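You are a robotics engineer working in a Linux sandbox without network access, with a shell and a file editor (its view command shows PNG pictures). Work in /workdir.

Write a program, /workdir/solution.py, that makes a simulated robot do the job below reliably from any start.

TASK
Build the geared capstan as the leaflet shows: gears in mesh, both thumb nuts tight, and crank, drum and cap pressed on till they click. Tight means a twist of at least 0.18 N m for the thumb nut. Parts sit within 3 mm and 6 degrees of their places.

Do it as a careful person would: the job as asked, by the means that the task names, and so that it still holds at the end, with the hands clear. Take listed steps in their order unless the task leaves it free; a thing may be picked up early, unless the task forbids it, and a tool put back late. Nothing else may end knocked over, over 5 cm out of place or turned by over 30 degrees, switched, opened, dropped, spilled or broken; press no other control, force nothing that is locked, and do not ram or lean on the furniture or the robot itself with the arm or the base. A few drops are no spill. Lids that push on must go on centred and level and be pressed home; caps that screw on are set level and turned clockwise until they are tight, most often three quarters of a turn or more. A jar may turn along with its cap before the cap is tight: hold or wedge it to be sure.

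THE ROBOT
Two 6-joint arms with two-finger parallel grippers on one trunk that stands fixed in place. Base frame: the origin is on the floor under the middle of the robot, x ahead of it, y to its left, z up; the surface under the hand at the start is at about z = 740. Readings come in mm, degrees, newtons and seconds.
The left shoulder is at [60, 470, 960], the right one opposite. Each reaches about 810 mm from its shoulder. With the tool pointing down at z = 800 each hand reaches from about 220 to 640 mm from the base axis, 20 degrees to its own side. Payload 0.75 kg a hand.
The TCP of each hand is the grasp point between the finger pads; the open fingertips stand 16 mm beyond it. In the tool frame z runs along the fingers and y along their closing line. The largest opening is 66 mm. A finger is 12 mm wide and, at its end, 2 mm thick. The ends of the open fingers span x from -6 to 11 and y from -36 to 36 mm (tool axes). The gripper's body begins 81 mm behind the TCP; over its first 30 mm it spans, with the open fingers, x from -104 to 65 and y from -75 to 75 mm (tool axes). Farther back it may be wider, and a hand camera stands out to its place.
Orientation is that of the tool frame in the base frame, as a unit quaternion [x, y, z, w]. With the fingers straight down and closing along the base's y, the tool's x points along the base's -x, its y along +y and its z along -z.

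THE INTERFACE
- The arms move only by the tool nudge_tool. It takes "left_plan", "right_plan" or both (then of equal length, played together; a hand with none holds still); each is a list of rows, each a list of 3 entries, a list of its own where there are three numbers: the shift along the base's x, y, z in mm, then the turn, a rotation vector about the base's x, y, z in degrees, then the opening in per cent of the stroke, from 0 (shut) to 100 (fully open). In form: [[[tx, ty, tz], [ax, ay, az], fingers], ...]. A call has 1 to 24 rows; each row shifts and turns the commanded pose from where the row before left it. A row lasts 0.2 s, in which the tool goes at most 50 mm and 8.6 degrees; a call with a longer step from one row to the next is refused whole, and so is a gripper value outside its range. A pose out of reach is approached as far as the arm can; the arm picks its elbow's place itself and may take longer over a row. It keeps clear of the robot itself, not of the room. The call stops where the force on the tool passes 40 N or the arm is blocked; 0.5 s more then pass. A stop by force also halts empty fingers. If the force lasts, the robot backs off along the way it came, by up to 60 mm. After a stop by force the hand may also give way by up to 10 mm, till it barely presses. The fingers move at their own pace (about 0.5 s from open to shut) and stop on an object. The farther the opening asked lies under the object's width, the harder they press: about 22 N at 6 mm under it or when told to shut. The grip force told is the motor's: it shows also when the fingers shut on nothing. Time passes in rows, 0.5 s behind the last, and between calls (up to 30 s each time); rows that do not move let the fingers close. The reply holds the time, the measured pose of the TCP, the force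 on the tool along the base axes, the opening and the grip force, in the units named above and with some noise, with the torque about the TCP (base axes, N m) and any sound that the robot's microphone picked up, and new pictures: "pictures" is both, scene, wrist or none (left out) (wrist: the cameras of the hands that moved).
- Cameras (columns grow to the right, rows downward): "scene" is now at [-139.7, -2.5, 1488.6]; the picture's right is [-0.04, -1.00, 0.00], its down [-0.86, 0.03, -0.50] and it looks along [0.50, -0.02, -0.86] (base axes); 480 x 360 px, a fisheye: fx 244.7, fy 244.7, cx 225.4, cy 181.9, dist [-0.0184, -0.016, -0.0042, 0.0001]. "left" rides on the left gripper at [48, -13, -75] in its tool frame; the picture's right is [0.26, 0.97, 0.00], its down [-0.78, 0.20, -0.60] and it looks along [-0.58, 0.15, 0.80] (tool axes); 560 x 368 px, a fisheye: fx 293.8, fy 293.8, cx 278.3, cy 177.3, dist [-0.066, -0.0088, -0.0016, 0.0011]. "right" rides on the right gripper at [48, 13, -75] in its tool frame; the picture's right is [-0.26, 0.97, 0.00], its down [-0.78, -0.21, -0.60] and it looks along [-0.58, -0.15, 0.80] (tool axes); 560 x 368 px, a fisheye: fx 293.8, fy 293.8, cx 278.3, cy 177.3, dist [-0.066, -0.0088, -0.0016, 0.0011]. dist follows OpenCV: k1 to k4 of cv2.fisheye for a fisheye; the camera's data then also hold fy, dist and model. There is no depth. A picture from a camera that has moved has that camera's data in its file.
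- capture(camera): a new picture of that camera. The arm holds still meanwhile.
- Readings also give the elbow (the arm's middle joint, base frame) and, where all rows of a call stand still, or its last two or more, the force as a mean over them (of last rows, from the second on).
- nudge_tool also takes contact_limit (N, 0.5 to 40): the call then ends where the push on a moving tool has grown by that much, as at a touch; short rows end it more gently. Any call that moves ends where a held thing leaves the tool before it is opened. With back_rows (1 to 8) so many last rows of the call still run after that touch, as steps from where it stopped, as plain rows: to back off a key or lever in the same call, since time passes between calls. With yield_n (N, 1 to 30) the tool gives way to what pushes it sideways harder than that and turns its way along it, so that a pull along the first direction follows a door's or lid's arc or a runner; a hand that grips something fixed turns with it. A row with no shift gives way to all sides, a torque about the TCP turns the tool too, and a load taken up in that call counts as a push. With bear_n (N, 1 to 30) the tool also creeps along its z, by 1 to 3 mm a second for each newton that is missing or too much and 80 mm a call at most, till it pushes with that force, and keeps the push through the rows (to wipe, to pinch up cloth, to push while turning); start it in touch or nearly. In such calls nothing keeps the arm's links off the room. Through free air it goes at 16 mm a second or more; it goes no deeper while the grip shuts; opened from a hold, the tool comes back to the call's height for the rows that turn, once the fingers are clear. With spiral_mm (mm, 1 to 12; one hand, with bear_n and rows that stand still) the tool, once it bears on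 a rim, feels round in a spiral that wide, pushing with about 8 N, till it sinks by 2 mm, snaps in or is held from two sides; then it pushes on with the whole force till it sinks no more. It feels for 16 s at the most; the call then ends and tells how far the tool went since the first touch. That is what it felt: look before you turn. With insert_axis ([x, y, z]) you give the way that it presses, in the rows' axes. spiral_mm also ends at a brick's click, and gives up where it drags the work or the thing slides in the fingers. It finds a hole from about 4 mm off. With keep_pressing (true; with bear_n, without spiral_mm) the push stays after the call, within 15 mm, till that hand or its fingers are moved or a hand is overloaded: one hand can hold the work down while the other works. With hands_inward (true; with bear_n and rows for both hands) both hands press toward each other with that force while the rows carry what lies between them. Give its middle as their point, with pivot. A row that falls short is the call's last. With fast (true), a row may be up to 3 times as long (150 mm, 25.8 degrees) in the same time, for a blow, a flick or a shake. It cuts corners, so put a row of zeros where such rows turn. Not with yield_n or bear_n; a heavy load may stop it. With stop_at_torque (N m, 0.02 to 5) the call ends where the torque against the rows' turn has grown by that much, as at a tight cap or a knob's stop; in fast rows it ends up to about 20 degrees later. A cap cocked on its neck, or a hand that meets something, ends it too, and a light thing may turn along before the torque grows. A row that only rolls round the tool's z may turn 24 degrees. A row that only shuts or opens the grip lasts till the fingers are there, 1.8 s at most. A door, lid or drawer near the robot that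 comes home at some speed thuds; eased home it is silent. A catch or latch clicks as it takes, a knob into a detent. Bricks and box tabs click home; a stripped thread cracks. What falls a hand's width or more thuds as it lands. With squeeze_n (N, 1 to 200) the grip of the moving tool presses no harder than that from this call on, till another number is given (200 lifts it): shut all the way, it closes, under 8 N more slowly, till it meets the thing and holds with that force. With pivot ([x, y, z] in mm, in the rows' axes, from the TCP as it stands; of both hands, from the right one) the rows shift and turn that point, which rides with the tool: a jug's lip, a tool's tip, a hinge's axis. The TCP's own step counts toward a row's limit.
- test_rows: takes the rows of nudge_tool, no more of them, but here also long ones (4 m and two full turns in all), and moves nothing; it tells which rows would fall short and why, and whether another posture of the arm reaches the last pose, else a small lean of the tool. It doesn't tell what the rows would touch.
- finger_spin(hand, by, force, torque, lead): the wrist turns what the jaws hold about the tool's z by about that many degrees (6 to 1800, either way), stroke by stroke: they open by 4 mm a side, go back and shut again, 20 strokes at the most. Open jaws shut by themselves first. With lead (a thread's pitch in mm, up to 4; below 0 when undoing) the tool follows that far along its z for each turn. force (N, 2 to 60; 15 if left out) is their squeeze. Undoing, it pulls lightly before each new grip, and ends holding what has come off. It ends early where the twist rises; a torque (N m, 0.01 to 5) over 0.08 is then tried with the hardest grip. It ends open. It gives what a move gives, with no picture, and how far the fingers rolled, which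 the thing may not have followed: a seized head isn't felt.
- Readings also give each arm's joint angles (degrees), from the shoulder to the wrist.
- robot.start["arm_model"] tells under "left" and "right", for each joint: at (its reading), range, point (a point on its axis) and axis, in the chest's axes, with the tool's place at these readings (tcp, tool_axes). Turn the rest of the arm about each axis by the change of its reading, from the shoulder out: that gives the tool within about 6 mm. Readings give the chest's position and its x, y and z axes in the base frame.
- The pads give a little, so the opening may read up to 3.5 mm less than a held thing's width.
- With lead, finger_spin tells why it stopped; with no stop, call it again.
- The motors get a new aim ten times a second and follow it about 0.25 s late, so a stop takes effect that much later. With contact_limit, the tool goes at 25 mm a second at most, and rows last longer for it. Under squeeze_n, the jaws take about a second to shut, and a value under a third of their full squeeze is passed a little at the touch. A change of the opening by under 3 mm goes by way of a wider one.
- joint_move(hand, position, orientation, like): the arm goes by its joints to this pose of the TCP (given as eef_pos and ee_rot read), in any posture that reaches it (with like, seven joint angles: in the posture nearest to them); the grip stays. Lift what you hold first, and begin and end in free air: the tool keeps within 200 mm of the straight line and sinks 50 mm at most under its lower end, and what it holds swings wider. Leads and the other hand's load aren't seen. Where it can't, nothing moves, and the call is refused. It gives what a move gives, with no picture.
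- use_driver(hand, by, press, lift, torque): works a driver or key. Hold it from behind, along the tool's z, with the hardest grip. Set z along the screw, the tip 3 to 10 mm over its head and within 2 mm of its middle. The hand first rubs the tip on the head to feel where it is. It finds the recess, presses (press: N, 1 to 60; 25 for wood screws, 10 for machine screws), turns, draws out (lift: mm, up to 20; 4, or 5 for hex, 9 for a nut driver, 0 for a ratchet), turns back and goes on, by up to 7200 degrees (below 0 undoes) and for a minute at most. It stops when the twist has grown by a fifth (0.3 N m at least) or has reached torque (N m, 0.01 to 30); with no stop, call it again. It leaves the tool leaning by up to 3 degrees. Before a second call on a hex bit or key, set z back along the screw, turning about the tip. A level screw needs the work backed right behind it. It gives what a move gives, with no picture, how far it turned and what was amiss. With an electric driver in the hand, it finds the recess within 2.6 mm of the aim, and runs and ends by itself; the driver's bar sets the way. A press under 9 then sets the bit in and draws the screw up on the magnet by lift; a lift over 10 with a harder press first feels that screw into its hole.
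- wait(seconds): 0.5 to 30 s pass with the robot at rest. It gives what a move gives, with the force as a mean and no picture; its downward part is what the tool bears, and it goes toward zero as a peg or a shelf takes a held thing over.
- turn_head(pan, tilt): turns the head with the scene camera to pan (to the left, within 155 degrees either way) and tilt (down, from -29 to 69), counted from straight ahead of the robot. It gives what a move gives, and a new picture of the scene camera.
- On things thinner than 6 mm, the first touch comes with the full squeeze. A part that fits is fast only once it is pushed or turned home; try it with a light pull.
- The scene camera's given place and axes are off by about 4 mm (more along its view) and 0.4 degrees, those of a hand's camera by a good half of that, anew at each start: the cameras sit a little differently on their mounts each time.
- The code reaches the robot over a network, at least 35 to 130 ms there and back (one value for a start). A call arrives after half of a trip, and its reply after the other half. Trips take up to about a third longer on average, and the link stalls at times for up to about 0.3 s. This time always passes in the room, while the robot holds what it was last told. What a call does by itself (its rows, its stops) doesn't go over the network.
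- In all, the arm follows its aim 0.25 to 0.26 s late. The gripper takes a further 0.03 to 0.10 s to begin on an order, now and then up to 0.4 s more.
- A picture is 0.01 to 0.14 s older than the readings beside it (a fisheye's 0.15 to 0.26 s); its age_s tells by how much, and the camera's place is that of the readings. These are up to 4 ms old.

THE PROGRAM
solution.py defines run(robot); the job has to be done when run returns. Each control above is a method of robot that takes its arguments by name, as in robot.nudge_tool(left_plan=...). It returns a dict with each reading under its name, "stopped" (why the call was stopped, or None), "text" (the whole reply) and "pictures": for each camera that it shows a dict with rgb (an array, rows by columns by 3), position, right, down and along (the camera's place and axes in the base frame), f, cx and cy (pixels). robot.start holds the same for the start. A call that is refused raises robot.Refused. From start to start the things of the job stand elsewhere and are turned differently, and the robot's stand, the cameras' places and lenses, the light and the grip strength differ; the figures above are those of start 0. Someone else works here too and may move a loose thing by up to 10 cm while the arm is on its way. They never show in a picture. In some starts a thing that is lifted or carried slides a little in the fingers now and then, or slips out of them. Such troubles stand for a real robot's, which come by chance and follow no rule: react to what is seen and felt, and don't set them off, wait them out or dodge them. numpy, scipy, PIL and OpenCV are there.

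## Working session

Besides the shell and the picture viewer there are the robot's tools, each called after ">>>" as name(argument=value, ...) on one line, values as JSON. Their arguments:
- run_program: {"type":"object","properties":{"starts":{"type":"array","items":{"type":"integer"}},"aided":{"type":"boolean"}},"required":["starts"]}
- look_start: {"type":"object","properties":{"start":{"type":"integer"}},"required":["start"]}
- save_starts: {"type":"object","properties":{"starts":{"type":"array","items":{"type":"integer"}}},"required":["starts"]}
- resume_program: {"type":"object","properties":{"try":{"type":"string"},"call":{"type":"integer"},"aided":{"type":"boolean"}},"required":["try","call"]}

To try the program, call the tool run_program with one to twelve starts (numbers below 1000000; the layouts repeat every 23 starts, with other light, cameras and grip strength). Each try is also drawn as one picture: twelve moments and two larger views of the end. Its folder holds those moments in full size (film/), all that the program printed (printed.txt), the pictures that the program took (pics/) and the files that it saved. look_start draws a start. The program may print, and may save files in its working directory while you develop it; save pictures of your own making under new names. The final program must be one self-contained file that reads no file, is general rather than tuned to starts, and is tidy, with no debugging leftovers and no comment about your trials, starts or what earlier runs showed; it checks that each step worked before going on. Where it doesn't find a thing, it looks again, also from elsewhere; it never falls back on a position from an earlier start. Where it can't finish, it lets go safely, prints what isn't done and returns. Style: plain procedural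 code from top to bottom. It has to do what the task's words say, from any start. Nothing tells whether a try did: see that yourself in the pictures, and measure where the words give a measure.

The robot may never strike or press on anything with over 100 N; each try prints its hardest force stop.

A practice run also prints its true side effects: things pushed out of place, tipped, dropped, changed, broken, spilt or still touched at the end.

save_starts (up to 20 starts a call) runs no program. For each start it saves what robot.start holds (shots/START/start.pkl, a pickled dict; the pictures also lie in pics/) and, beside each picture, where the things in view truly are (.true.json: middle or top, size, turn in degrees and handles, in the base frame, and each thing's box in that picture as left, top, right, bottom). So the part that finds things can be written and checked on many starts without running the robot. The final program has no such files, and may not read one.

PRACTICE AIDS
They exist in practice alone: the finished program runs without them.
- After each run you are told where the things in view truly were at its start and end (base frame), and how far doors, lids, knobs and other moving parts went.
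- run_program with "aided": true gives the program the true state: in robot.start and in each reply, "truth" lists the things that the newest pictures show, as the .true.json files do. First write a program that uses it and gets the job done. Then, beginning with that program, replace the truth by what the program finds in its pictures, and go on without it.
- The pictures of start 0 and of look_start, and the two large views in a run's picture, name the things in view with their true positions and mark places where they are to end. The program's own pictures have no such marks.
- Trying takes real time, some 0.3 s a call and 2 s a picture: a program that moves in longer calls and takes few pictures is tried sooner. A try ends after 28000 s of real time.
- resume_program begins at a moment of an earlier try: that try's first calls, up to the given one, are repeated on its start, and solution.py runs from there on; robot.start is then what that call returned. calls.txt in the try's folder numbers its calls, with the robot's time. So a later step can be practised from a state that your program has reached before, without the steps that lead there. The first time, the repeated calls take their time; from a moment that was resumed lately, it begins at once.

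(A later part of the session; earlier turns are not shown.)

```bash
cd /workdir; cat src/30_shapes.py src/40_sight.py
```

```text
# ---------------------------------------------------------------- shapes

def solid(rings, rim=False, boxy=False):
    """A solid from its level outlines, foot first; with rim, its top stands out from its side.

    Its columns (middle, half sides, rounding, top) stand for it when clearance is reckoned.
    """
    fine, columns = [rings[0]], []
    for low, high in zip(rings, rings[1:]):
        count = int(np.ceil((high[0, 2] - low[0, 2]) / 1.5))
        fine += list(np.linspace(low, high, max(count, 1) + 1)[1:])
        both = np.vstack([low, high])[:, :2]
        half = np.ptp(both, axis=0) / 2
        if count:
            columns.append([*(both.min(axis=0) + half), *(half * boxy), half.max() * (not boxy),
                            high[0, 2]])
    rings = np.array(fine)
    ahead = np.roll(rings, -1, axis=1)
    return Record(rings=rings, ahead=ahead, middles=(rings[:-1] + ahead[1:]) / 2, rim=rim,
                  normals=np.cross(ahead[1:] - rings[:-1], rings[1:] - ahead[:-1]), columns=columns)


def turned(*profile, at=(0, 0), rim=False):
    """A round solid from (radius, height) or, for a gear's rim, (radius, height, teeth)."""
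    toothed = any(len(level) > 2 for level in profile)
    sides = 192 if toothed else 48 if profile[0][0] > 5 else 24
    angles = np.arange(sides) * 2 * np.pi / sides
    rings = []
    for radius, height, *teeth in profile:
        cut = np.zeros(sides)
        if teeth:
            pitch = 2 * np.pi / teeth[0]
            cut = np.interp(np.abs(wrapped(angles, pitch)) / pitch, *TOOTH)
        rings.append(outward(angles) * (radius - cut)[:, None] + [*at, height])
    return solid(rings, rim)


def hole(radius, height, y=0):
    return turned((radius, height), at=(0, y), rim=True)


def block(*profile, slant=0, rim=False):
    """A solid from rectangles (half x, half y, height), which may move along x with height."""
    corners = np.array([[1, -1, 0], [1, 1, 0], [-1, 1, 0], [-1, -1, 0], [1, -1, 0]])
    square = np.vstack([np.linspace(start, end, count, endpoint=False)
                        for start, end, count in zip(corners, corners[1:], (80, 24, 80, 24))])
    return solid([square * [half_x, half_y, 0] + [slant * height, 0, height]
                  for half_x, half_y, height in profile], rim, True)


def silhouette(shape, eye):
    """Middles and vectors of the edges that part a shape's front from its back."""
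    middles, vectors = [], []
    for piece in shape:
        facing = (np.sum((eye - piece.middles) * piece.normals, axis=-1) > 0).astype(int)
        top = np.full(piece.rings.shape[1], int(eye[2] > piece.rings[-1, 0, 2]))
        level = np.diff(np.vstack([0 * top, facing, top]), axis=0)
        if piece.rim:
            level[-1] = top
        upright = np.roll(facing, 1, axis=1) - facing
        for sense, start, end in ((level, piece.rings, piece.ahead),
                                  (upright, piece.rings[:-1], piece.rings[1:])):
            edge = sense != 0
            middles.append((start[edge] + end[edge]) / 2)
            vectors.append((end[edge] - start[edge]) * sense[edge][:, None])
    return np.vstack(middles), np.vstack(vectors)


TOOTH = (0.1, 0.3), (0, 4.1)
PLATE_TOP = 12.0
PINS = {100: 69.5, 54: 47.3, 18: 52.3, -18: 52.3, -54: 47.3, -100: 69.5}
WHEEL = (25.6, 0, 24), (25.6, 8.5, 24)
DOUBLE_GEAR = [turned(*WHEEL, (13.6, 8.5, 12), (13.6, 20.5, 12)), hole(2.95, 20.5)]
SHAPES = {
    "bedplate": [block((42, 120, 3.4), (42, 120, 10.2), (40.2, 118.2, PLATE_TOP))] + [
        turned((2.85, PLATE_TOP), (2.85, top - 1), (2.2, top), at=(0, y))
        for y, top in PINS.items()],
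    "leaflet": [block(*((97 - z / 4, 210, z) for z in np.linspace(0, 265, 14)), slant=0.25)],
    "short spacer": [turned((7.4, 0), (7.4, 11), rim=True), hole(2.95, 11)],
    "long spacer": [turned((7.4, 0), (7.4, 22), rim=True), hole(2.95, 22)],
    "pinion": [turned((13.6, 0, 12), (13.6, 8.7, 12), (7.8, 8.7), (7.8, 43.5), (3.8, 43.5),
                      (3.8, 51.8), (2.8, 52.8))],
    "blue gear": DOUBLE_GEAR,
    "yellow gear": DOUBLE_GEAR,
    "output gear": [turned(*WHEEL, (7.8, 8.5), (7.8, 21.3), (3.8, 21.3), (3.8, 29.8), (2.8, 30.8))],
    "pillar": [turned((7.8, 0), (7.8, 33.7)), hole(2.95, 33.7)],
    "bridge bar": [block((15, 116, 0), (15, 116, 8.8), rim=True)] + [
        hole(8.6 if abs(y) == 54 else 3.55, 8.8, y) for y in PINS],
    "thumb nut": [turned((12.5, 0), (13, 1), (13, 13.8)), hole(3.1, 13.8)],
    "crank": [turned((19.8, 0), (19.8, 11.4)),
              turned((4, 11.4), (5.7, 26.4), (3.7, 29), at=(12.8, 0))],
    "drum": [turned((18.9, 0), (18.9, 9), (11.3, 14), (11.3, 25), (16.85, 29.7), (16.85, 38),
                    (2.95, 38), (2.95, 45), (2.2, 46))],
    "cap": [turned((11, 0), (11, 4.5), (10.2, 8.5), (8, 12), (4.6, 14.5), (1, 15.5))],
}


# ---------------------------------------------------------------- pictures

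# A finger in the tool frame, y counted from its pad: convex pieces, and edges that stand out.
FINGER = [np.array(corners) for corners in (
    [[7, 0, 16], [-1.7, 0, 16], [8.2, 2.3, 16], [-1.7, 2.3, 16], [20.3, 28.3, -44.3],
     [8, 2, -39.3], [-26, 6.9, -51.3], [-26, 28, -51.3], [17, 5, -49.3]],
    [[x, y, z] for y in (8.4, 23) for x, z in ((24.8, -61.7), (29.6, -59.7), (31.6, -54.9),
                                                (29.6, -50.1), (24.8, -48.1), (8, -44.3))],
    [[-26, 6.9, -51.3], [-26, 28, -51.3], [26.2, 8.4, -59.3], [26.2, 23, -59.3],
     [26.2, 8.4, -84], [26.2, 23, -84], [-26, 26.7, -74.3], [-26, 23, -74.3]])]
FINGER_EDGES = [((6.37, 0.27, 16.15), (-1.73, 0.18, 16.0), 0.2, 0.8),
                ((-1.73, 0.18, 16.0), (-26.04, 6.93, -51.3), 0.05, 0.8),
                ((20.26, 28.27, -44.3), (8.2, 2.29, 15.7), 0.5, 0.9)]


def new_view(picture, frame):
    """A picture from a camera with this pose; blind marks the pixels that show nothing."""
    image = cv2.GaussianBlur(picture["rgb"].astype(np.float32), (0, 0), 0.7)
    middle = np.array([picture["cx"], picture["cy"]])
    rows, columns = np.indices(image.shape[:2])
    blind = np.hypot(columns - middle[0], rows - middle[1]) > 0.95 * picture["f"]
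    blind[:3] = blind[-3:] = blind[:, :3] = blind[:, -3:] = True
    return Record(image=image, frame=frame, focal=picture["f"], middle=middle, blind=blind,
                  bending=np.r_[picture["dist"][::-1], 1])


def hand_view(arm, picture):
    view = new_view(picture, true_tool(arm) @ arm.mount)
    view.arm, view.joints, view.rim = arm, arm.joints, view.blind
    view.gap = max(arm.width, 0)
    mask_fingers(view)
    return view


def mask_fingers(view):
    mask = np.zeros(view.rim.shape, np.uint8)
    for piece, side in product(FINGER, (-1, 1)):
        points = carry(inverse(view.arm.mount), (piece + [0, view.gap / 2, 0]) * [1, side, 1])
        points[:, 2] = np.maximum(points[:, 2], 0.5)
        flat = (points[:, :2] / points[:, 2:]).astype(np.float32)
        hull = points[cv2.convexHull(flat, returnPoints=False)[:, 0]]
        border = np.linspace(hull, np.roll(hull, -1, axis=0), 8, endpoint=False, axis=1)
        fill(mask, through_lens(view, border.reshape(-1, 3)), 1)
    view.blind = view.rim | (cv2.dilate(mask, np.ones((7, 7), np.uint8)) > 0)


def through_lens(view, points):
    off_axis = np.hypot(points[..., 0], points[..., 1]) + 1e-9
    angle = np.arctan2(off_axis, points[..., 2])
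    bent = np.polyval(view.bending, np.minimum(angle, 1.3) ** 2) * angle
    return points[..., :2] * (view.focal * bent / off_axis)[..., None] + view.middle


def project(view, points):
    return through_lens(view, (points - view.frame[:3, 3]) @ view.frame[:3, :3])


def at_height(view, pixels, height):
    """Where the rays of these pixels meet a level plane; far off if they do not."""
    flat = (np.asarray(pixels, float) - view.middle) / view.focal
    angle = bent = length(flat)
    for _ in range(6):
        angle = bent / np.polyval(view.bending, np.minimum(angle, 1.3) ** 2)
    rays = np.concatenate([unit(flat) * np.sin(angle)[..., None], np.cos(angle)[..., None]], -1)
    rays = rays @ view.frame[:3, :3].T
    eye = view.frame[:3, 3]
    return eye + rays * ((height - eye[2]) / np.minimum(rays[..., 2:], -1e-3))


def fill(canvas, pixels, value):
    cv2.fillPoly(canvas, [np.round(pixels * 8).astype(np.int32)], value, cv2.LINE_8, 3)


def pick(layer, pixels):
    """A layer's values at the nearest pixels."""
    columns, rows = np.moveaxis(np.round(pixels).astype(int), -1, 0)
    return layer[np.clip(rows, 0, layer.shape[0] - 1), np.clip(columns, 0, layer.shape[1] - 1)]


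def height_map(view, things):
    """For each pixel, the height at which its ray first meets one of the things."""
    rings = []
    for thing in things:
        for piece in SHAPES[thing.name]:
            points = carry(thing.frame, piece.rings)
            rings += zip(points[..., 2].mean(axis=1), project(view, points))
    heights = np.full(view.blind.shape, -np.inf, np.float32)
    for height, pixels in sorted(rings, key=lambda ring: ring[0]):
        if height < view.frame[2, 3]:
            fill(heights, pixels, height)
    return heights


def edge_pixels(view, points, vectors):
    """Pixels, outward normals and lengths of edges in the picture."""
    pixels = project(view, points)
    along = (project(view, points + 0.1 * vectors) - pixels) * 10
    return pixels, unit(along[:, ::-1] * [-1, 1]), length(along)


def seen_from(view, frame):
    return Record(**{**vars(view), "frame": frame})


def outline(view, thing, cover=None):
    """The thing's edges that show, in its own frame; cover is the height map of the others."""
    local = seen_from(view, inverse(thing.frame) @ view.frame)
    points, vectors = silhouette(SHAPES[thing.name], local.frame[:3, 3])
    pixels, normals, lengths = edge_pixels(local, points, vectors)
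    own = height_map(local, [Record(name=thing.name, frame=pose())])
    shows = (lengths > 0.05) & (pick(own, pixels + 2 * normals) < points[:, 2] + 0.5)
    if cover is not None:
        shows &= (np.maximum(pick(cover, pixels + 2 * normals), pick(cover, pixels - 2 * normals))
                  < carry(thing.frame, points)[:, 2] + 1.5)
    return points[shows], vectors[shows]


def finger_outline(gap):
    points, vectors = [], []
    for (start, end, first, last), side in product(FINGER_EDGES, (-1, 1)):
        start, end = (np.array([start, end]) + [0, gap / 2, 0]) * [1, side, 1]
        count = int(length(end - start) * (last - first) / 1.5)
        points.append(start + np.linspace(first, last, count)[:, None] * (end - start))
        vectors.append(np.tile(1.5 * side * unit(end - start), (count, 1)))
    return np.vstack(points), np.vstack(vectors)


# ---------------------------------------------------------------- fitting outlines

def find_edges(view, pixels, normals, window, contrast=None):
    """How far along each normal the clearest edge lies, and how clear it is from 0 to 1."""
    steps = np.arange(-window - 1.5, window + 1.6, 0.5)
    colours = 0
    for aside in (-0.7, 0.7):
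        start = pixels + aside * normals[:, ::-1] * [-1, 1]
        where = (start[:, None] + normals[:, None] * steps[:, None]).astype(np.float32)
        colours = colours + cv2.remap(view.image, where, None, cv2.INTER_LINEAR,
                                      borderMode=cv2.BORDER_REPLICATE) / 2
    slopes = (colours[:, 4:] - colours[:, :-4]) / 2
    slopes = length(slopes) if contrast is None else slopes @ contrast
    before, here, after = slopes[:, :-2], slopes[:, 1:-1], slopes[:, 2:]
    offsets = steps[3:-3] + 0.25 * (before - after) / np.minimum(before - 2 * here + after, -1e-6)
    clearness = np.clip(1 - 4 / np.maximum(here, 1e-6), 0, 1) * (here >= np.maximum(before, after))
    best = np.arange(len(pixels)), np.argmax(clearness * here / (1 + (steps[3:-3] / window) ** 2), 1)
    return np.where(clearness[best] > 0, offsets[best], 0), clearness[best]


def pixel_effects(view, points, normals, origin):
    """How each edge moves along its normal as the thing shifts, and turns about the origin."""
    pixels = project(view, points)
    shifts = np.stack([np.sum((project(view, points + 0.01 * axis) - pixels) * normals, 1) * 100
                       for axis in np.eye(3)], 1)
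    return np.hstack([shifts, np.cross(points - origin, shifts)])


def fit_edges(view, frame, edges_at, expected, covariance, windows, blind, contrast=None):
    """Draws a frame's edges onto those of the picture, with a prior about the expected frame.

    A seventh unknown is how much the picture swells the outline.  The result tells the frame,
    the share of the edges in sight that was found, their length, and the picture's evidence.
    """
    prior = np.diag(np.r_[np.zeros(6), 1 / 0.25 ** 2])
    prior[:6, :6] = np.linalg.inv(covariance)
    swell = 0.0
    for window in windows:
        points, vectors = edges_at(frame)
        pixels, normals, lengths = edge_pixels(view, carry(frame, points), vectors @ frame[:3, :3].T)
        free = ~(pick(blind, pixels + 2 * normals) | pick(blind, pixels - 2 * normals))
        if free.sum() < 6:
            return Record(frame=frame, found=0.0, extent=0.0)
        points, pixels, normals, lengths = points[free], pixels[free], normals[free], lengths[free]
        offsets, clearness = find_edges(view, pixels, normals, window, contrast)
        seen = pixels + offsets[:, None] * normals
        worth = clearness * ~pick(blind, seen) * np.minimum(lengths, 6) / 6 / 0.35 ** 2
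        for tolerance in np.maximum(np.array([0.5, 0.3, 0.2, 0.2]) * window, 0.5):
            placed = carry(frame, points)
            misses = np.sum((seen - project(view, placed)) * normals, 1) - swell
            effects = np.c_[pixel_effects(view, placed, normals, frame[:3, 3]), np.ones(len(seen))]
            weighted = effects.T * worth / (1 + (misses / tolerance) ** 2) ** 2
            evidence, pull = weighted @ effects, weighted @ misses
            step = np.linalg.solve(evidence + prior,
                                   pull - prior @ np.r_[step_between(expected, frame), swell])
            frame, swell = nudged(frame, step), swell + step[6]
    hits = (np.abs(misses) < 0.9) & (clearness > 0.2)
    return Record(frame=frame, found=np.average(hits, weights=lengths), extent=lengths.sum(),
                  evidence=evidence[:6, :6], swell=swell, misses=misses, seen=seen, hits=hits)


def edge_layers(view, blur):
    """For eight directions, how much each pixel looks like an edge with that normal."""
    image = cv2.GaussianBlur(view.image, (0, 0), blur)
    right, down = (cv2.Sobel(image, cv2.CV_32F, *order, scale=(1 + blur) / 12)
                   for order in ((1, 0), (0, 1)))
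    whole = np.sum(right ** 2 + down ** 2, -1)
    layers = []
    for across, up, _ in outward(np.arange(8) * np.pi / 8):
        part = np.sum((float(across) * right + float(up) * down) ** 2, -1)
        layers.append((part / (whole + 1e-3)) ** 3 * part / (part + 60))
    layers = np.stack(layers, -1)
    layers[view.blind] = 0.25
    return layers


def search(view, thing, layers, reach, stride, turns=(0,), cover=None):
    """The level shift and turn of the thing whose outline meets the most edges, and its score."""
    ticks = np.arange(-(reach // stride), reach // stride + 1) * stride
    shifts = np.array([(x, y, 0) for x in ticks for y in ticks if np.hypot(x, y) <= reach])
    best = -1, thing.frame
    for angle in turns:
        frame = nudged(thing.frame, np.r_[0, 0, 0, angle * UP])
        points, vectors = outline(view, Record(name=thing.name, frame=frame), cover)
        if len(points) < 6:
            continue
        points = carry(frame, points)
        _, normals, lengths = edge_pixels(view, points, vectors @ frame[:3, :3].T)
        chosen = np.searchsorted(np.cumsum(lengths), np.linspace(0, lengths.sum(), 82)[1:-1])
        heading = np.round(np.arctan2(*normals[chosen].T[::-1]) * 8 / np.pi).astype(int) % 8
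        values = pick(layers, project(view, points[chosen] + shifts[:, None]))
        scores = values[:, np.arange(len(chosen)), heading].mean(axis=1)
        if scores.max() > best[0]:
            best = scores.max(), nudged(frame, np.r_[shifts[scores.argmax()], 0, 0, 0])
    return best
```

```bash
cd /workdir; cat src/42_colour.py src/45_travel.py src/47_scene.py src/50_calibrate.py src/60_measure.py
```

```text
# ---------------------------------------------------------------- colours

HIDDEN, WOOD, DARK, PALE, BLUE, GREEN, YELLOW, ORANGE, RED = range(9)
# Hues against the wood: the colour, its range of angles and its least strength.
HUES = [(BLUE, 100, 170, 0.5), (GREEN, 170, 230, 0.3), (YELLOW, 230, 293, 0.25),
        (ORANGE, 293, 335, 0.35), (RED, 335, 390, 0.35)]


def rays_on_table(view):
    rows, columns = np.indices(view.blind.shape)
    return at_height(view, np.stack([columns, rows], -1), TABLE)


def tints(image):
    """Brightness, redness and blueness, as logarithms."""
    red, green, blue = np.moveaxis(np.log(image + 6), -1, 0)
    return np.stack([(red + green + blue) / 3, red - green, blue - green], -1)


def against_wood(view, table):
    """Each pixel's tints less those of the wood around it."""
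    tint = tints(view.image)
    off = tint - np.median(tint[table], axis=0)
    wood = table & (length(off[..., 1:]) < 0.1) & (off[..., 0] > -0.9)
    for blur in (0.035 * view.focal, 0.018 * view.focal):
        small = cv2.resize(np.dstack([tint, np.ones(wood.shape)]) * wood[..., None], None,
                           fx=0.25, fy=0.25, interpolation=cv2.INTER_AREA)
        small = cv2.GaussianBlur(small, (0, 0), blur) + cv2.GaussianBlur(small, (0, 0), 6 * blur) / 100
        sums = cv2.resize(small, wood.shape[::-1])
        off = tint - sums[..., :3] / (sums[..., 3:] + 1e-9)
        wood = table & (length(off[..., 1:]) < 0.08) & (np.abs(off[..., 0]) < 0.3)
    return off


def colours_of(view, table):
    """Sorts the pixels that show the table, or a thing before it, by colour."""
    if table.sum() < 500:
        return np.full(table.shape, HIDDEN)
    light, red, blue = np.moveaxis(against_wood(view, table), -1, 0)
    colours = np.where((blue - red > 0.14) | (light > 0.28), PALE, WOOD)
    colours[light < -0.7] = DARK
    hue, strength = (np.arctan2(blue, red) / DEG - 30) % 360 + 30, np.hypot(red, blue)
    for colour, low, high, least in HUES:
        colours[(hue > low) & (hue <= high) & (strength > least)] = colour
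    return np.where(table, colours, HIDDEN)


def grown(mask, steps):
    """A mask made wider by so many pixels, or narrower if that is below zero."""
    disc = cv2.getStructuringElement(cv2.MORPH_ELLIPSE, (2 * abs(steps) + 1,) * 2)
    return (cv2.dilate if steps > 0 else cv2.erode)(mask.astype(np.uint8), disc) > 0


def patches(mask, least):
    """The rows and columns of each connected patch of at least so many pixels."""
    count, numbers, stats, _ = cv2.connectedComponentsWithStats(mask.astype(np.uint8))
    return [np.nonzero(numbers == number) for number in range(1, count)
            if stats[number, cv2.CC_STAT_AREA] >= least]


# ---------------------------------------------------------------- keeping clear

# The hand behind its fingers, as boxes in the left tool's frame: rail, cameras and wrist.
HAND_BOXES = [((-30, -76, -112), (30, 76, -80)), ((-105, -27, -145), (-30, 27, -92)),
              ((30, -28, -102), (66, 2, -73)), ((-34, -34, -230), (34, 34, -112))]
BODY_POINTS = np.array([point for low, high in HAND_BOXES for point in product(*(
    np.linspace(a, b, int((b - a) / step) + 2) for a, b, step in zip(low, high, (16, 16, 40))))])
FINGER_POINTS = np.vstack([np.linspace(FINGER[0][a], FINGER[0][b], 12) for a, b in
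                           ((0, 8), (1, 6), (2, 4), (3, 7), (2, 7), (4, 7))] + FINGER[1:])


def hand_points(arm, opening, holding=True):
    """Points all over the hand and what it holds, in the tool frame."""
    finger = FINGER_POINTS + [0, opening / 2, 0]
    points = [finger, finger * [1, -1, 1], BODY_POINTS * [1, arm.side, 1]]
    if arm.held and holding:
        points.append(carry(arm.grip, skin(arm.held)))
    return np.vstack(points)


def skin(thing):
    """Points around a thing, in its own frame."""
    rings = SHAPES[thing.name][0].rings
    return rings[::6, ::max(rings.shape[1] // 50, 2)].reshape(-1, 3)


def obstacles(job, *except_for):
    """The columns of all that stands about: middle, heading, half sides, rounding and top."""
    columns = [(x, y, 1, 0, 0, 0, radius, TABLE + height) for x, y, radius, height in job.clutter]
    carried = [arm.held for arm in job.arms]
    for thing in job.things:
        if thing.frame is None or any(thing is other for other in (*except_for, *carried)):
            continue
        for piece in SHAPES[thing.name]:
            for x, y, *size, top in piece.columns:
                middle = carry(thing.frame, [x, y, top])
                columns.append((*middle[:2], *unit(thing.frame[:2, 0]), *size, middle[2]))
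    columns = np.array(columns)
    for thing in except_for:
        columns = columns[length(columns[:, :2] - thing.frame[:2, 3]) > 1]
    return columns


def clearance(points, columns, most=30):
    """The least distance from the points to the columns."""
    low, high = points.min(axis=0), points.max(axis=0)
    gaps = length(np.maximum(np.maximum(low[:2] - columns[:, :2], columns[:, :2] - high[:2]), 0))
    near = np.maximum(gaps - length(columns[:, 4:6]) - columns[:, 6], low[2] - columns[:, 7]) < most
    x, y, cosine, sine, half_x, half_y, rounding, top = columns[near].T[..., None]
    x, y = points[:, 0] - x, points[:, 1] - y
    aside = np.hypot(np.maximum(np.abs(cosine * x + sine * y) - half_x, 0),
                     np.maximum(np.abs(cosine * y - sine * x) - half_y, 0)) - rounding
    return np.maximum(aside, points[:, 2] - top).min(initial=most)


def drawn_in(arm, tool, height, distance):
    """The pose at another height, this much nearer to the shoulder, or more to be in reach."""
    inward = unit(np.r_[arm.shoulder[:2] - tool[:2, 3], 0])
    for shift in np.arange(distance, distance + 200, 8):
        result = pose(np.r_[tool[:2, 3], height] + shift * inward, tool[:3, :3])
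        if reaches(arm, result):
            break
    return result


def travel(job, arm, goal):
    """Takes the tool up, across and down to a true pose, on the lowest way that is clear."""
    start, columns = true_tool(arm), obstacles(job)
    points = hand_points(arm, max(arm.width, arm.opening))
    ends = [clearance(carry(tool, points), columns) for tool in (start, goal)]
    ways = []
    for distance, rise in product((0, 70, 140), (110, 150, 200, 260, 320)):
        height = max(TABLE + rise, min(start[2, 3], goal[2, 3]))
        up, over = (drawn_in(arm, tool, max(height, tool[2, 3]), distance) for tool in (start, goal))
        first, last = readings_for(arm, up), readings_for(arm, over)
        count = int(np.max(np.abs(last - first) / [4, 4, 6, 6, 6, 7.5]) / DEG) + 1
        legs = (line(arm, start, up, 25), list(np.linspace(first, last, count + 1)[1:]),
                line(arm, over, goal, 25))
        needs = min(ends[0] - 3, 15), min(min(ends) + 10, 22), min(ends[1] - 3, 15)
        spare = min(clearance(carry(true_tool(arm, joints), points), columns) - need
                    for leg, need in zip(legs, needs) for joints in leg)
        ways.append((spare, sum(legs, [])))
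        if spare >= 0:
            break
    spare, path = max(ways, key=lambda way: way[0])
    if spare < -8:
        raise Trouble(f"the {arm.name} arm finds no clear way")
    steer(job, arm, path)


def park(job, arm):
    """Takes the hand to its own side, out of the other's way and of the head camera's view."""
    goal = pose(arm.shoulder + [210, -30 * arm.side, 70], tool_axes(0))
    if length(step_between(true_tool(arm), goal)[:3]) > 40:
        travel(job, arm, goal)


# ---------------------------------------------------------------- the table, from the head

CELL = 5
GRID = np.stack(np.meshgrid(np.arange(100, 950, CELL), np.arange(-700, 800, CELL), TABLE,
                            indexing="ij"), -1)[:, :, 0]


def cells_of(spots):
    """Columns and rows on the grid."""
    return ((spots - GRID[0, 0]) / CELL)[..., 1::-1]


def find_oblong(filled, name):
    """The pose at which a flat thing best covers filled cells (1) amid bare ones (-1)."""
    half_x, half_y = SHAPES[name][0].columns[0][2:4]
    offsets = np.moveaxis(np.indices((61, 61)) - 30, 0, -1) * CELL
    best = -np.inf, None
    for yaw in np.arange(-90, 90, 3) * DEG:
        beyond = np.max(np.abs(offsets @ turn(yaw * UP)[:2, :2]) - [half_x, half_y], -1)
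        inside, around = beyond < 0, (beyond > 6) & (beyond < 22)
        scores = cv2.filter2D(filled.astype(np.float32), -1,
                              inside / inside.sum() - around / around.sum()) / 2
        if scores.max() > best[0]:
            best = scores.max(), on_table(*GRID.reshape(-1, 3)[scores.argmax(), :2], yaw)
    return best


def head_view(job, pan, tilt):
    picture = call(job, "turn_head", pan=pan, tilt=tilt)["pictures"]["scene"]
    axes = np.transpose([picture[axis] for axis in ("right", "down", "along")])
    return new_view(picture, pose(picture["position"], Rotation.from_matrix(axes).as_matrix()))


def table_cells(view):
    """The cells of the table top: the outline of the largest smooth stretch of wood."""
    tint = tints(cv2.remap(view.image, project(view, GRID).astype(np.float32), None,
                           cv2.INTER_LINEAR))
    tint = cv2.GaussianBlur(tint, (0, 0), 1)
    ahead = (np.abs(GRID[..., 0] - 500) < 180) & (np.abs(GRID[..., 1]) < 400)
    smooth = np.hypot(*np.gradient(tint[..., 0])) < 0.025
    wood = smooth & (length((tint - np.median(tint[ahead], axis=0))[..., 1:]) < 0.09)
    found = max(patches(grown(wood, -1), 1), key=lambda patch: ahead[patch].sum())
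    table = np.zeros(ahead.shape, np.uint8)
    fill(table, cv2.convexHull(np.transpose(found[::-1]).astype(np.int32))[:, 0], 1)
    return grown(table, 3)


def read_scene(job):
    """Finds the table, the bedplate and the leaflet behind it with the head's camera."""
    for pan, tilt in ((8, 55), (20, 62), (-5, 48)):
        view = head_view(job, pan, tilt)
        job.table = table_cells(view)
        colours = colours_of(view, ~view.blind & pick(job.table, cells_of(rays_on_table(view))))
        seen = pick(colours, project(view, GRID + 8 * UP))
        score, job.plate.frame = find_oblong(np.isin(seen, (DARK, PALE, BLUE)) * 1.0 - (seen == WOOD),
                                             "bedplate")
        job.note("scene", score, job.plate.frame[:2, 3], yaw_of(job.plate.frame) / DEG)
        if score > 0.7:
            break
    else:
        raise Trouble("the bedplate is not to be seen")
    doubt = spread((6, 6, 0.1), (0.01, 0.01, 3))
    job.plate.frame = fit_thing(view, job.plate, doubt, (3, 2), contrast=PLATE_CONTRAST).frame
    leaflet = Record(name="leaflet", frame=job.plate.frame @ pose((280, 0, 0)), seat=None)
    leaflet.frame = search(view, leaflet, edge_layers(view, 1.5), 150, 6,
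                           np.arange(-12, 13, 3) * DEG)[1]
    leaflet.frame = fit_thing(view, leaflet, doubt, (4, 2.5)).frame
    job.things.append(leaflet)


# ---------------------------------------------------------------- calibration

PLATE_CONTRAST = np.array([1, 0, -0.4])
# Views of the plate: the hand's yaw, lean ahead and lean aside, and the camera's height.
PLATE_VIEWS = [(0, 0, 0, 270), (45, 10, 12, 230), (0, 25, 0, 190), (-45, 10, -12, 230),
               (-70, 0, 0, 200), (-20, 0, 0, 190), (30, 0, 0, 190)]


def look(job, arm):
    reply = play(job, arm, [row(arm)], pictures="wrist")
    return hand_view(arm, reply["pictures"][arm.name])


def spread(shift, rotation):
    return np.diag(np.r_[np.broadcast_to(shift, 3), np.broadcast_to(rotation, 3) * DEG] ** 2)


def camera_doubt(view, frame, shift, rotation):
    """The covariance that doubt about the camera's pose gives to a frame in its picture."""
    lever = np.eye(6)
    lever[:3, 3:] = np.cross(np.eye(3), frame[:3, 3] - view.frame[:3, 3]).T
    return lever @ spread(shift, rotation) @ lever.T


def fit_thing(view, thing, covariance, windows, cover=None, expected=None, contrast=None):
    return fit_edges(view, thing.frame,
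                     lambda frame: outline(view, Record(name=thing.name, frame=frame), cover),
                     thing.frame if expected is None else expected,
                     covariance, windows, view.blind, contrast)


def calibrate_mount(view):
    """Finds where the camera sits on its hand, from the open fingers in its picture."""
    arm, edges = view.arm, finger_outline(view.gap)
    tool = true_tool(arm, view.joints)
    fit = fit_edges(view, tool, lambda _: edges, tool, spread(3, 0.3), (14, 8, 4, 2), view.rim,
                    np.full(3, 0.6))
    if fit.found > 0.8:
        arm.mounts.append(step_between(arm.mount_as_built, inverse(fit.frame) @ view.frame))
        arm.mount = nudged(arm.mount_as_built, np.median(arm.mounts, axis=0))
        view.frame = tool @ arm.mount
        mask_fingers(view)


def fit_plate_from_afar(view, plate):
    """Fits the plate to a picture whose camera may be far from where it is thought to be."""
    doubt = camera_doubt(view, plate.frame, 12, 4)
    layers, fits = edge_layers(view, 3), []
    for rise in (0, 18, -18):
        guess = Record(name=plate.name, frame=raised(plate.frame, rise))
        guess.frame = search(view, guess, layers, 64, 4, np.arange(-12, 13, 3) * DEG)[1]
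        guess.frame = fit_thing(view, guess, doubt, (30, 20, 12, 6, 3), expected=plate.frame,
                                contrast=PLATE_CONTRAST).frame
        fits.append(fit_thing(view, guess, doubt, (2, 1.5), expected=plate.frame))
        if fits[-1].found > 0.8:
            break
    return max(fits, key=lambda fit: fit.found)


def solve_errors(job, sightings, first_guess):
    """Sets the arms' errors and the plate's place so that all sightings agree."""
    def misses(unknowns):
        job.plate.frame = on_table(*unknowns[:3])
        rows = [(unknowns[:3] - first_guess) / [6, 6, 1.5 * DEG]]
        for arm, error in zip(job.arms, unknowns[3:].reshape(2, -1)):
            arm.error = error
            rows.append((error - ERROR_MEAN) / ERROR_SPREAD)
        for view, seen, weights in sightings:
            plate = true_tool(view.arm, view.joints) @ view.arm.mount @ seen
            miss = weights @ step_between(job.plate.frame, plate)
            rows.append(miss / (1 + miss @ miss / 20) ** 0.4)
        return np.concatenate(rows)

    start = np.r_[job.plate.frame[:2, 3], yaw_of(job.plate.frame),
                  np.ravel([arm.error for arm in job.arms])]
    misses(least_squares(misses, start, x_scale=np.r_[6, 6, DEG, ERROR_SPREAD, ERROR_SPREAD],
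                         ftol=1e-4).x)


def viewpoint(arm, target, yaw, ahead, aside, height):
    """A tool pose that shows the target just below the fingertips, leaning as far as need be."""
    bearing = np.arctan2(*(target - arm.shoulder)[1::-1])
    for lean in np.arange(ahead, 60 * DEG, 4 * DEG):
        axes = turn(bearing * UP) @ turn(aside * X_AXIS - lean * Y_AXIS) @ tool_axes(yaw)
        sight = axes @ [-0.33, 0.08 * arm.side, 0.94]
        tool = pose(target + sight * height / sight[2] - axes @ arm.mount[:3, 3], axes)
        if sight[2] < -0.4 and reaches(arm, tool, 35 * DEG):
            return tool
    return None


def calibrate(job):
    """Works out each arm's errors from pictures of the plate taken in different postures."""
    sightings, first_guess = [], np.r_[job.plate.frame[:2, 3], yaw_of(job.plate.frame)]
    for arm in job.arms:
        count = 0
        for yaw, ahead, aside, height in PLATE_VIEWS + PLATE_VIEWS[::-1]:
            goal = viewpoint(arm, job.plate.frame[:3, 3], arm.side * yaw * DEG, ahead * DEG,
                             arm.side * aside * DEG, height + 30 * (count == 0))
            if goal is None or count == len(PLATE_VIEWS):
                continue
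            travel(job, arm, goal)
            view = look(job, arm)
            calibrate_mount(view)
            fit = fit_plate_from_afar(view, job.plate)
            job.note("cal", arm.name, yaw, ahead, aside, "found", fit.found, fit.extent, "miss", step_between(job.plate.frame, fit.frame) / np.r_[1, 1, 1, DEG, DEG, DEG])
            if fit.found > 0.6 and fit.extent > 250:
                doubt = (np.linalg.inv(fit.evidence + np.linalg.inv(spread(30, 10))) * 2
                         + camera_doubt(view, fit.frame, 0.4, 0.12))
                sightings.append((view, inverse(view.frame) @ fit.frame,
                                  np.linalg.cholesky(np.linalg.inv(doubt)).T))
                solve_errors(job, sightings, first_guess)
                count += 1
        if count < 3:
            raise Trouble(f"the {arm.name} hand's camera does not find the bedplate")
        park(job, arm)


# ---------------------------------------------------------------- measuring things

# For things that are not round: the turn after which they look the same, and a step to search by.
SYMMETRY = {"pinion": (30, 3), "blue gear": (30, 2.5), "yellow gear": (30, 2.5),
            "output gear": (15, 2.5), "crank": (360, 12), "bridge bar": (180, 1.5)}


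def turns_of(thing):
    period, step = SYMMETRY.get(thing.name, (1, 1))
    return np.arange(-(period // step // 2), period / step / 2) * step * DEG


def cover_for(job, view, thing):
    """The height map of the other things that may hide some of this one."""
    others = [other for other in job.things if other is not thing and other.frame is not None
              and length(other.frame[:2, 3] - thing.frame[:2, 3]) < 200]
    return height_map(view, others)


def locate(job, view, thing, reach):
    """Measures a thing that stands on the table within reach of where it is thought to be."""
    cover = cover_for(job, view, thing)
    guess = Record(name=thing.name, frame=on_table(*thing.frame[:2, 3], yaw_of(thing.frame)))
    turns = turns_of(thing)
    if thing.name == "bridge bar":
        turns = turns[np.abs(turns) < 7 * DEG]
    if reach > 8:
        guess.frame = search(view, guess, edge_layers(view, 2), reach, 2, turns[::2], cover)[1]
    guess.frame = search(view, guess, edge_layers(view, 1), min(reach, 4), 1, turns, cover)[1]
    return fit_thing(view, guess, spread((4, 4, 0.8), (0.3, 0.3, 4)), (4, 2.5, 1.5), cover)


def measure_held(job, view):
    """Measures how the part sits between the fingers, which centre it along their closing line."""
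    arm = view.arm
    part, tool = arm.held, true_tool(arm)
    axes = np.kron(np.eye(2), tool[:3, :3])
    lever = np.eye(6)
    lever[:3, 3:] = np.cross(np.eye(3), part.frame[:3, 3] - carry(tool, [1, 0, 10])).T
    doubt = lever @ axes @ spread((1.5, 0.3, 1.5), (0.7, 3, 4)) @ axes.T @ lever.T
    return fit_thing(view, part, doubt, (8, 5, 3, 2, 1.5))


def measure_plate(job, view):
    """Measures the plate from close by, where the arm's last errors then cancel out."""
    plate = job.plate
    cover = cover_for(job, view, plate)
    doubt = camera_doubt(view, plate.frame, 1, 0.25) + spread((1.5, 1.5, 0), (0, 0, 0.5))
    guess = Record(name=plate.name, frame=fit_thing(view, plate, doubt, (10, 5), cover,
                                                    contrast=PLATE_CONTRAST).frame)
    return fit_thing(view, guess, doubt, (2.5, 1.5), cover, expected=plate.frame)
```

```bash
cd /workdir; cat src/70_handling.py src/80_build.py
```

```text
# ---------------------------------------------------------------- picking up and setting down

# Each part's width at the grip, and the heights of the grip's middle and of the fingertips.
GRIPS = {"short spacer": (15, 7, 2.5), "long spacer": (15, 13, 5), "pillar": (16, 22, 12),
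         "pinion": (15.6, 32, 20), "blue gear": (26.6, 16, 11), "yellow gear": (26.6, 16, 11),
         "output gear": (15.6, 16, 11), "bridge bar": (30, 5.5, 2), "thumb nut": (26, 8, 2.5),
         "crank": (40, 7, 2), "drum": (33.7, 34, 20), "cap": (22, 4, 1.5),
         "stud": (5.7, 45, 36)}
HOVER = 42.0
MOST_LEAN = 56 * DEG


def opening_for(part):
    return min(GRIPS[part.name][0] + 20, FULL_OPENING)


def grasp_pose(part, yaw, lean):
    _, middle, tips = GRIPS[part.name]
    axes = tool_axes(yaw, lean)
    pad = [0 if part.name == "thumb nut" else 1.5, 0, 16 - middle + tips]
    tool = pose(part.frame[:3, 3] + middle * UP - axes @ pad, axes)
    lowest = carry(tool, FINGER[0][:4])[:, 2].min()
    return raised(tool, max(part.frame[2, 3] + tips - lowest, 0))


def grasp_yaws(part):
    """The pads lie along the bar, and on two teeth each of a small gear."""
    if part.name == "bridge bar":
        return yaw_of(part.frame) + np.array([90, 270]) * DEG
    if part.name in ("blue gear", "yellow gear"):
        return yaw_of(part.frame) + np.arange(15, 360, 30) * DEG
    return np.arange(0, 360, 10) * DEG


def above(arm, tool, height=HOVER):
    return drawn_in(arm, tool, tool[2, 3] + height, 0)


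def room_for(arm, tool, points, columns):
    """The hand's clearance at a pose and on its way down to it."""
    if not reaches(arm, tool) or carry(tool, BODY_POINTS)[:, 2].min() < TABLE + 5:
        return -np.inf
    return min(clearance(carry(stop, points), columns)
               for stop in (tool, above(arm, tool, 20), above(arm, tool)))


def strain(arm, tool):
    """A cost for postures that are stretched or twisted."""
    joints = readings_for(arm, tool) / DEG
    return (0.05 * abs(joints[5] + 40 * arm.side) + 0.1 * abs(joints[3])
            + 0.3 * max(0, 45 - joints[2]) + 2 * max(0, joints[1] - 77))


def plan_grasp(job, arm, part, most_lean, near=None):
    """The best grasp in reach: upright if it can be, clear of others, the wrist little rolled."""
    columns, points = obstacles(job, part), hand_points(arm, opening_for(part), holding=False)
    best = np.inf, None
    for lean, yaw in product(np.arange(0, most_lean + 1e-6, 4 * DEG), grasp_yaws(part)):
        if lean / DEG > best[0]:
            break
        tool = grasp_pose(part, yaw, lean)
        room = room_for(arm, tool, points, columns)
        if room > 2:
            cost = lean / DEG + 3 * max(14 - room, 0) + strain(arm, tool)
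            if near is not None:
                cost += length(step_between(near, tool)[3:]) / DEG
            if cost < best[0]:
                best = cost, tool
    return best


def pick_up(job, arm, part, most_lean=0.0):
    """Measures the part from above and from between the fingers, grips it and lifts it."""
    arm.opening, tool = opening_for(part), None
    for reach in (16, 6, 6):
        before, tool = tool, plan_grasp(job, arm, part, most_lean, tool)[1]
        if tool is None:
            raise Trouble(f"the {arm.name} hand has no way to grip the {part.name}")
        if before is not None and length(step_between(before, tool)[:3]) < 6:
            break
        travel(job, arm, above(arm, tool))
        fit = locate(job, look(job, arm), part, reach)
        job.note("hover", part.name, fit.found, step_between(part.frame, fit.frame)[:3])
        if fit.found < 0.3:
            raise Lost(f"the {part.name} is not where it was")
        part.frame = fit.frame
    move(job, arm, above(arm, tool, 20))
    move(job, arm, tool, 10)
    settle(job, arm, tool, within=(1.2, 0.8, 1.2))
    fit = locate(job, look(job, arm), part, 2)
    job.note("at grasp", part.name, fit.found, step_between(part.frame, fit.frame)[:3], step_between(tool, true_tool(arm)) / np.r_[1, 1, 1, DEG, DEG, DEG])
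    part.frame = fit.frame
    set_opening(job, arm, 0)
    job.note("width", arm.width)
    if abs(arm.width + 1.5 - GRIPS[part.name][0]) > 4:
        raise Trouble(f"the fingers did not close on the {part.name}")
    arm.held, arm.grip = part, inverse(true_tool(arm)) @ part.frame
    arm.grip[1, 3] -= carry(arm.grip, GRIPS[part.name][1] * UP)[1]
    move(job, arm, above(arm, true_tool(arm), 30), 10)


def let_go(job, arm, rise=HOVER):
    part, arm.held = arm.held, None
    set_opening(job, arm, GRIPS[part.name][0] + 12)
    move(job, arm, above(arm, true_tool(arm), rise), 12)


def holding_at(arm, position, heading):
    """The tool pose, looking along heading, that holds its part upright with its foot here."""
    tool = inverse(arm.grip)
    tool = pose(position, turn((heading - heading_of(tool)) * UP)) @ tool
    return tool


def heading_of(tool):
    return np.arctan2(-tool[0, 1], tool[1, 1])


def plan_set_down(job, arm):
    """Where to put the held part so that the building arm gets at it as well as may be."""
    part, columns = arm.held, obstacles(job)
    points, radius = hand_points(arm, GRIPS[part.name][0] + 12), length(skin(part)[:, :2]).max()
    spots = job.table_spots
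    room = np.array([clearance(spot[None], columns, 80) for spot in spots]) - radius
    costs = (0.5 * np.maximum(length((spots - job.builder.shoulder)[:, :2]) - 545, 0)
             + np.maximum(40 - room, 0) + 0.03 * length(spots - part.frame[:3, 3]))
    in_reach = length((spots - arm.shoulder)[:, :2]) < 730
    best = np.inf, None
    for index in sorted(np.flatnonzero((room > 14) & in_reach), key=lambda index: costs[index]):
        if costs[index] > best[0] - 15:
            break
        cost, tool = np.inf, None
        for heading in np.arange(0, 360, 15) * DEG:
            option = holding_at(arm, spots[index], heading)
            space = room_for(arm, option, points, columns)
            if space > 5 and 3 * max(14 - space, 0) + strain(arm, option) < cost:
                cost, tool = 3 * max(14 - space, 0) + strain(arm, option), option
        if cost + costs[index] < best[0]:
            there = Record(name=part.name, frame=tool @ arm.grip)
            cost += costs[index] + min(plan_grasp(job, job.builder, there, 0)[0], 60)
            if cost < best[0]:
                best = cost, tool
    if best[1] is None:
        raise Trouble(f"there is no free place for the {part.name}")
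    return best[1]


def set_down(job, arm):
    """Stands the held part on the table."""
    tool = plan_set_down(job, arm)
    spot, heading = (tool @ arm.grip)[:3, 3], heading_of(tool)
    travel(job, arm, above(arm, tool, 25))
    check_grip(job, look(job, arm))
    tool = holding_at(arm, spot, heading)
    move(job, arm, raised(tool, 2), 8)
    for press in (1, 3, 5):
        move(job, arm, raised(tool, -press), touching=True)
        if arm.held.frame[2, 3] < TABLE + 0.8:
            break
    part = arm.held
    job.note("set down", part.name, part.frame[:3, 3], tilt_of(part.frame) / DEG, press)
    part.frame = on_table(*part.frame[:2, 3], yaw_of(part.frame))
    let_go(job, arm)


def check_grip(job, view):
    arm = view.arm
    fit = measure_held(job, view)
    grip = inverse(true_tool(arm)) @ fit.frame
    job.note("held", arm.held.name, fit.found, step_between(arm.grip, grip) / np.r_[1, 1, 1, DEG, DEG, DEG])
    arm.grip, arm.held.frame = grip, fit.frame


def bring(job, part):
    """Moves a part, by either arm, until the building arm can grip it from straight above."""
    for _ in range(4):
        if plan_grasp(job, job.builder, part, 0)[0] < 45:
            return
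        shift(job, part)


def shift(job, part):
    arm = min(job.arms, key=lambda arm: plan_grasp(job, arm, part, MOST_LEAN)[0]
              - 12 * (arm is job.builder))
    make_way(job, arm)
    pick_up(job, arm, part, MOST_LEAN)
    set_down(job, arm)


def make_way(job, arm):
    for other in job.arms:
        if other is not arm:
            park(job, other)


# ---------------------------------------------------------------- building

# The leaflet's steps: the part, its pin's y on the plate, the pin's tip and the part's seat.
STEPS = [("short spacer", -18, 52.3, 12), ("long spacer", -54, 47.3, 12),
         ("pinion", 54, 47.3, 12), ("blue gear", 18, 52.3, 12),
         ("yellow gear", -18, 52.3, 23), ("output gear", -54, 47.3, 34),
         ("pillar", 100, 69.5, 12), ("pillar", -100, 69.5, 12), ("bridge bar", 0, 69.5, 46),
         ("thumb nut", 100, 69.5, 55), ("thumb nut", -100, 69.5, 55),
         ("crank", 54, 64.8, 55.5), ("drum", -54, 64.8, 55.5), ("cap", -54, 101.5, 93.5)]


def far_stud(plate_frame):
    return Record(name="stud", frame=plate_frame @ pose((0, -100, 0)))


def dragged(frame, shift):
    """About where the plate ends when its far stud is pulled by a level shift."""
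    for _ in range(10):
        aside, along, _ = frame[:3, :3].T @ shift / 10
        frame = frame @ pose((0.36 * aside, along, 0), turn(aside / 156 * UP))
    return frame


def view_plate(job):
    arm = job.builder
    travel(job, arm, viewpoint(arm, job.plate.frame[:3, 3], -25 * DEG, 0, 0, 230))
    view = look(job, arm)
    fit = fit_plate_from_afar(view, job.plate)
    job.note("view plate", fit.found, step_between(job.plate.frame, fit.frame) / np.r_[1, 1, 1, DEG, DEG, DEG])
    job.plate.frame = on_table(*fit.frame[:2, 3], yaw_of(fit.frame))


def draw_plate_near(job):
    """Slides the plate by its far stud until the builder can stand upright over that stud."""
    arm, plate = job.builder, job.plate
    stud = far_stud(plate.frame)
    excess = length((stud.frame[:3, 3] - arm.shoulder)[:2]) - 572
    if excess < 10:
        return
    inward = np.arctan2(*(arm.shoulder - stud.frame[:3, 3])[1::-1])
    columns, options = obstacles(job, plate), []
    for angle in np.arange(-40, 41, 5) * DEG:
        shift = outward(inward + angle) * min(excess, 62) / np.cos(angle)
        end = dragged(plate.frame, shift)
        moved = step_between(plate.frame, end)
        cost = (2 * max(10 - clearance(carry(end, skin(plate)), columns), 0) + 0.1 * length(shift)
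                + 5 * max(length(moved[:2]) - 40, 0) + 5 * max(abs(moved[5]) / DEG - 22, 0))
        options.append((cost, shift))
    cost, shift = min(options, key=lambda option: option[0])
    job.note("drag", cost, shift)
    tool = plan_grasp(job, arm, stud, MOST_LEAN)[1]
    arm.opening = opening_for(stud)
    travel(job, arm, above(arm, tool))
    move(job, arm, tool, 10)
    settle(job, arm, tool, within=(1.5, 2, 2))
    set_opening(job, arm, 0)
    goal = aim = nudged(true_tool(arm), np.r_[shift, 0, 0, 0])
    for _ in range(6):
        move(job, arm, aim, 6, touching=True)
        miss = step_between(true_tool(arm), goal)[:3]
        job.note("dragging", miss, arm.width)
        if miss @ unit(shift) < 4 and length(miss[:2]) < 9:
            break
        aim = nudged(aim, np.r_[0.8 * miss, 0, 0, 0])
    move(job, arm, true_tool(arm))
    plate.frame = dragged(plate.frame, (shift - miss) * [1, 1, 0])
    set_opening(job, arm, opening_for(stud))
    move(job, arm, above(arm, true_tool(arm)), 12)
    arm.opening = FULL_OPENING
    view_plate(job)


def over_pin(job, arm, y, height, twist=0.0):
    """The tool pose that holds its part on a pin's line, the fingers across the row of pins."""
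    local = holding_at(arm, (0, y, height), -90 * DEG + twist)
    if arm.held.name == "bridge bar":
        local = pose((0, y, height), turn(-wrapped(yaw_of(local @ arm.grip), np.pi) * UP)) @ pose(
            (0, -y, -height)) @ local
    return job.plate.frame @ local


def line_up(job, arm, y, tip, twist=0.0):
    travel(job, arm, over_pin(job, arm, y, tip + 22))
    view = look(job, arm)
    check_grip(job, view)
    fit = measure_plate(job, view)
    job.note("plate", fit.found, fit.extent, step_between(job.plate.frame, fit.frame) / np.r_[1, 1, 1, DEG, DEG, DEG])
    put_plate(job, fit.frame)
    goal = over_pin(job, arm, y, tip + 2.5, twist)
    move(job, arm, goal, 5)
    settle(job, arm, goal, arm.grip[:3, 3], (1, 1.5, 0.4 if arm.held.name == "bridge bar" else 0.9))


def put_plate(job, frame):
    job.plate.frame = frame
    for thing in job.things:
        if thing.seat is not None:
            thing.frame = frame @ thing.seat


def on_plate(job, thing):
    return inverse(job.plate.frame) @ thing.frame


def seek_pin(job, arm, y, tip, depth=2.5):
    """Feels for the pin with the held part, bearing lightly, until the part has sunk on it."""
    goal = over_pin(job, arm, y, tip - 0.5)
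    aside, force = np.zeros(2), 3.5
    across = unit(np.cross(UP, goal[:3, 3] - arm.shoulder))[:2]
    for index, offset in enumerate((0, 0, 0, 0, 1.2, 1.2, -1.2, -1.2, 2.4, 2.4, -2.4, -2.4)):
        r = bear(job, arm, goal, force, aside + 2 * offset * across, rock=min(2.5 * index, 3 + abs(offset)))
        height = on_plate(job, arm.held)[2, 3]
        tell(job, arm, r, "seek")
        if height < tip - depth:
            return
        force = min(force + 1, 6)
        if height > tip - 1:
            aside += 0.7 * ((goal @ arm.grip)[:2, 3] + offset * across - arm.held.frame[:2, 3])
    raise Trouble(f"the {arm.held.name} does not find its pin")


def slide_down(job, arm, seat, twist=0.0):
    """Guides the held part down its pin, rocking and twisting it where it sticks."""
    start, stuck = true_tool(arm), 0
    foot = on_plate(job, arm.held)[:3, 3]
    start = over_pin(job, arm, foot[1], foot[2])
    start[:3, 3] += foot[0] * job.plate.frame[:3, 0]
    height = foot[2]
    while height > seat + 1 and stuck < (6 if height > seat + 3 else 1):
        aim = max(height - (2 if stuck else 9), seat)
        r = bear(job, arm, raised(start, aim - foot[2]), 3 + stuck, rock=2.0 * (stuck > 0), twist=twist * stuck)
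        tell(job, arm, r, "slide")
        before, height = height, on_plate(job, arm.held)[2, 3]
        stuck = stuck + 1 if before - height < 1.5 else 0
    return height < seat + 3
```

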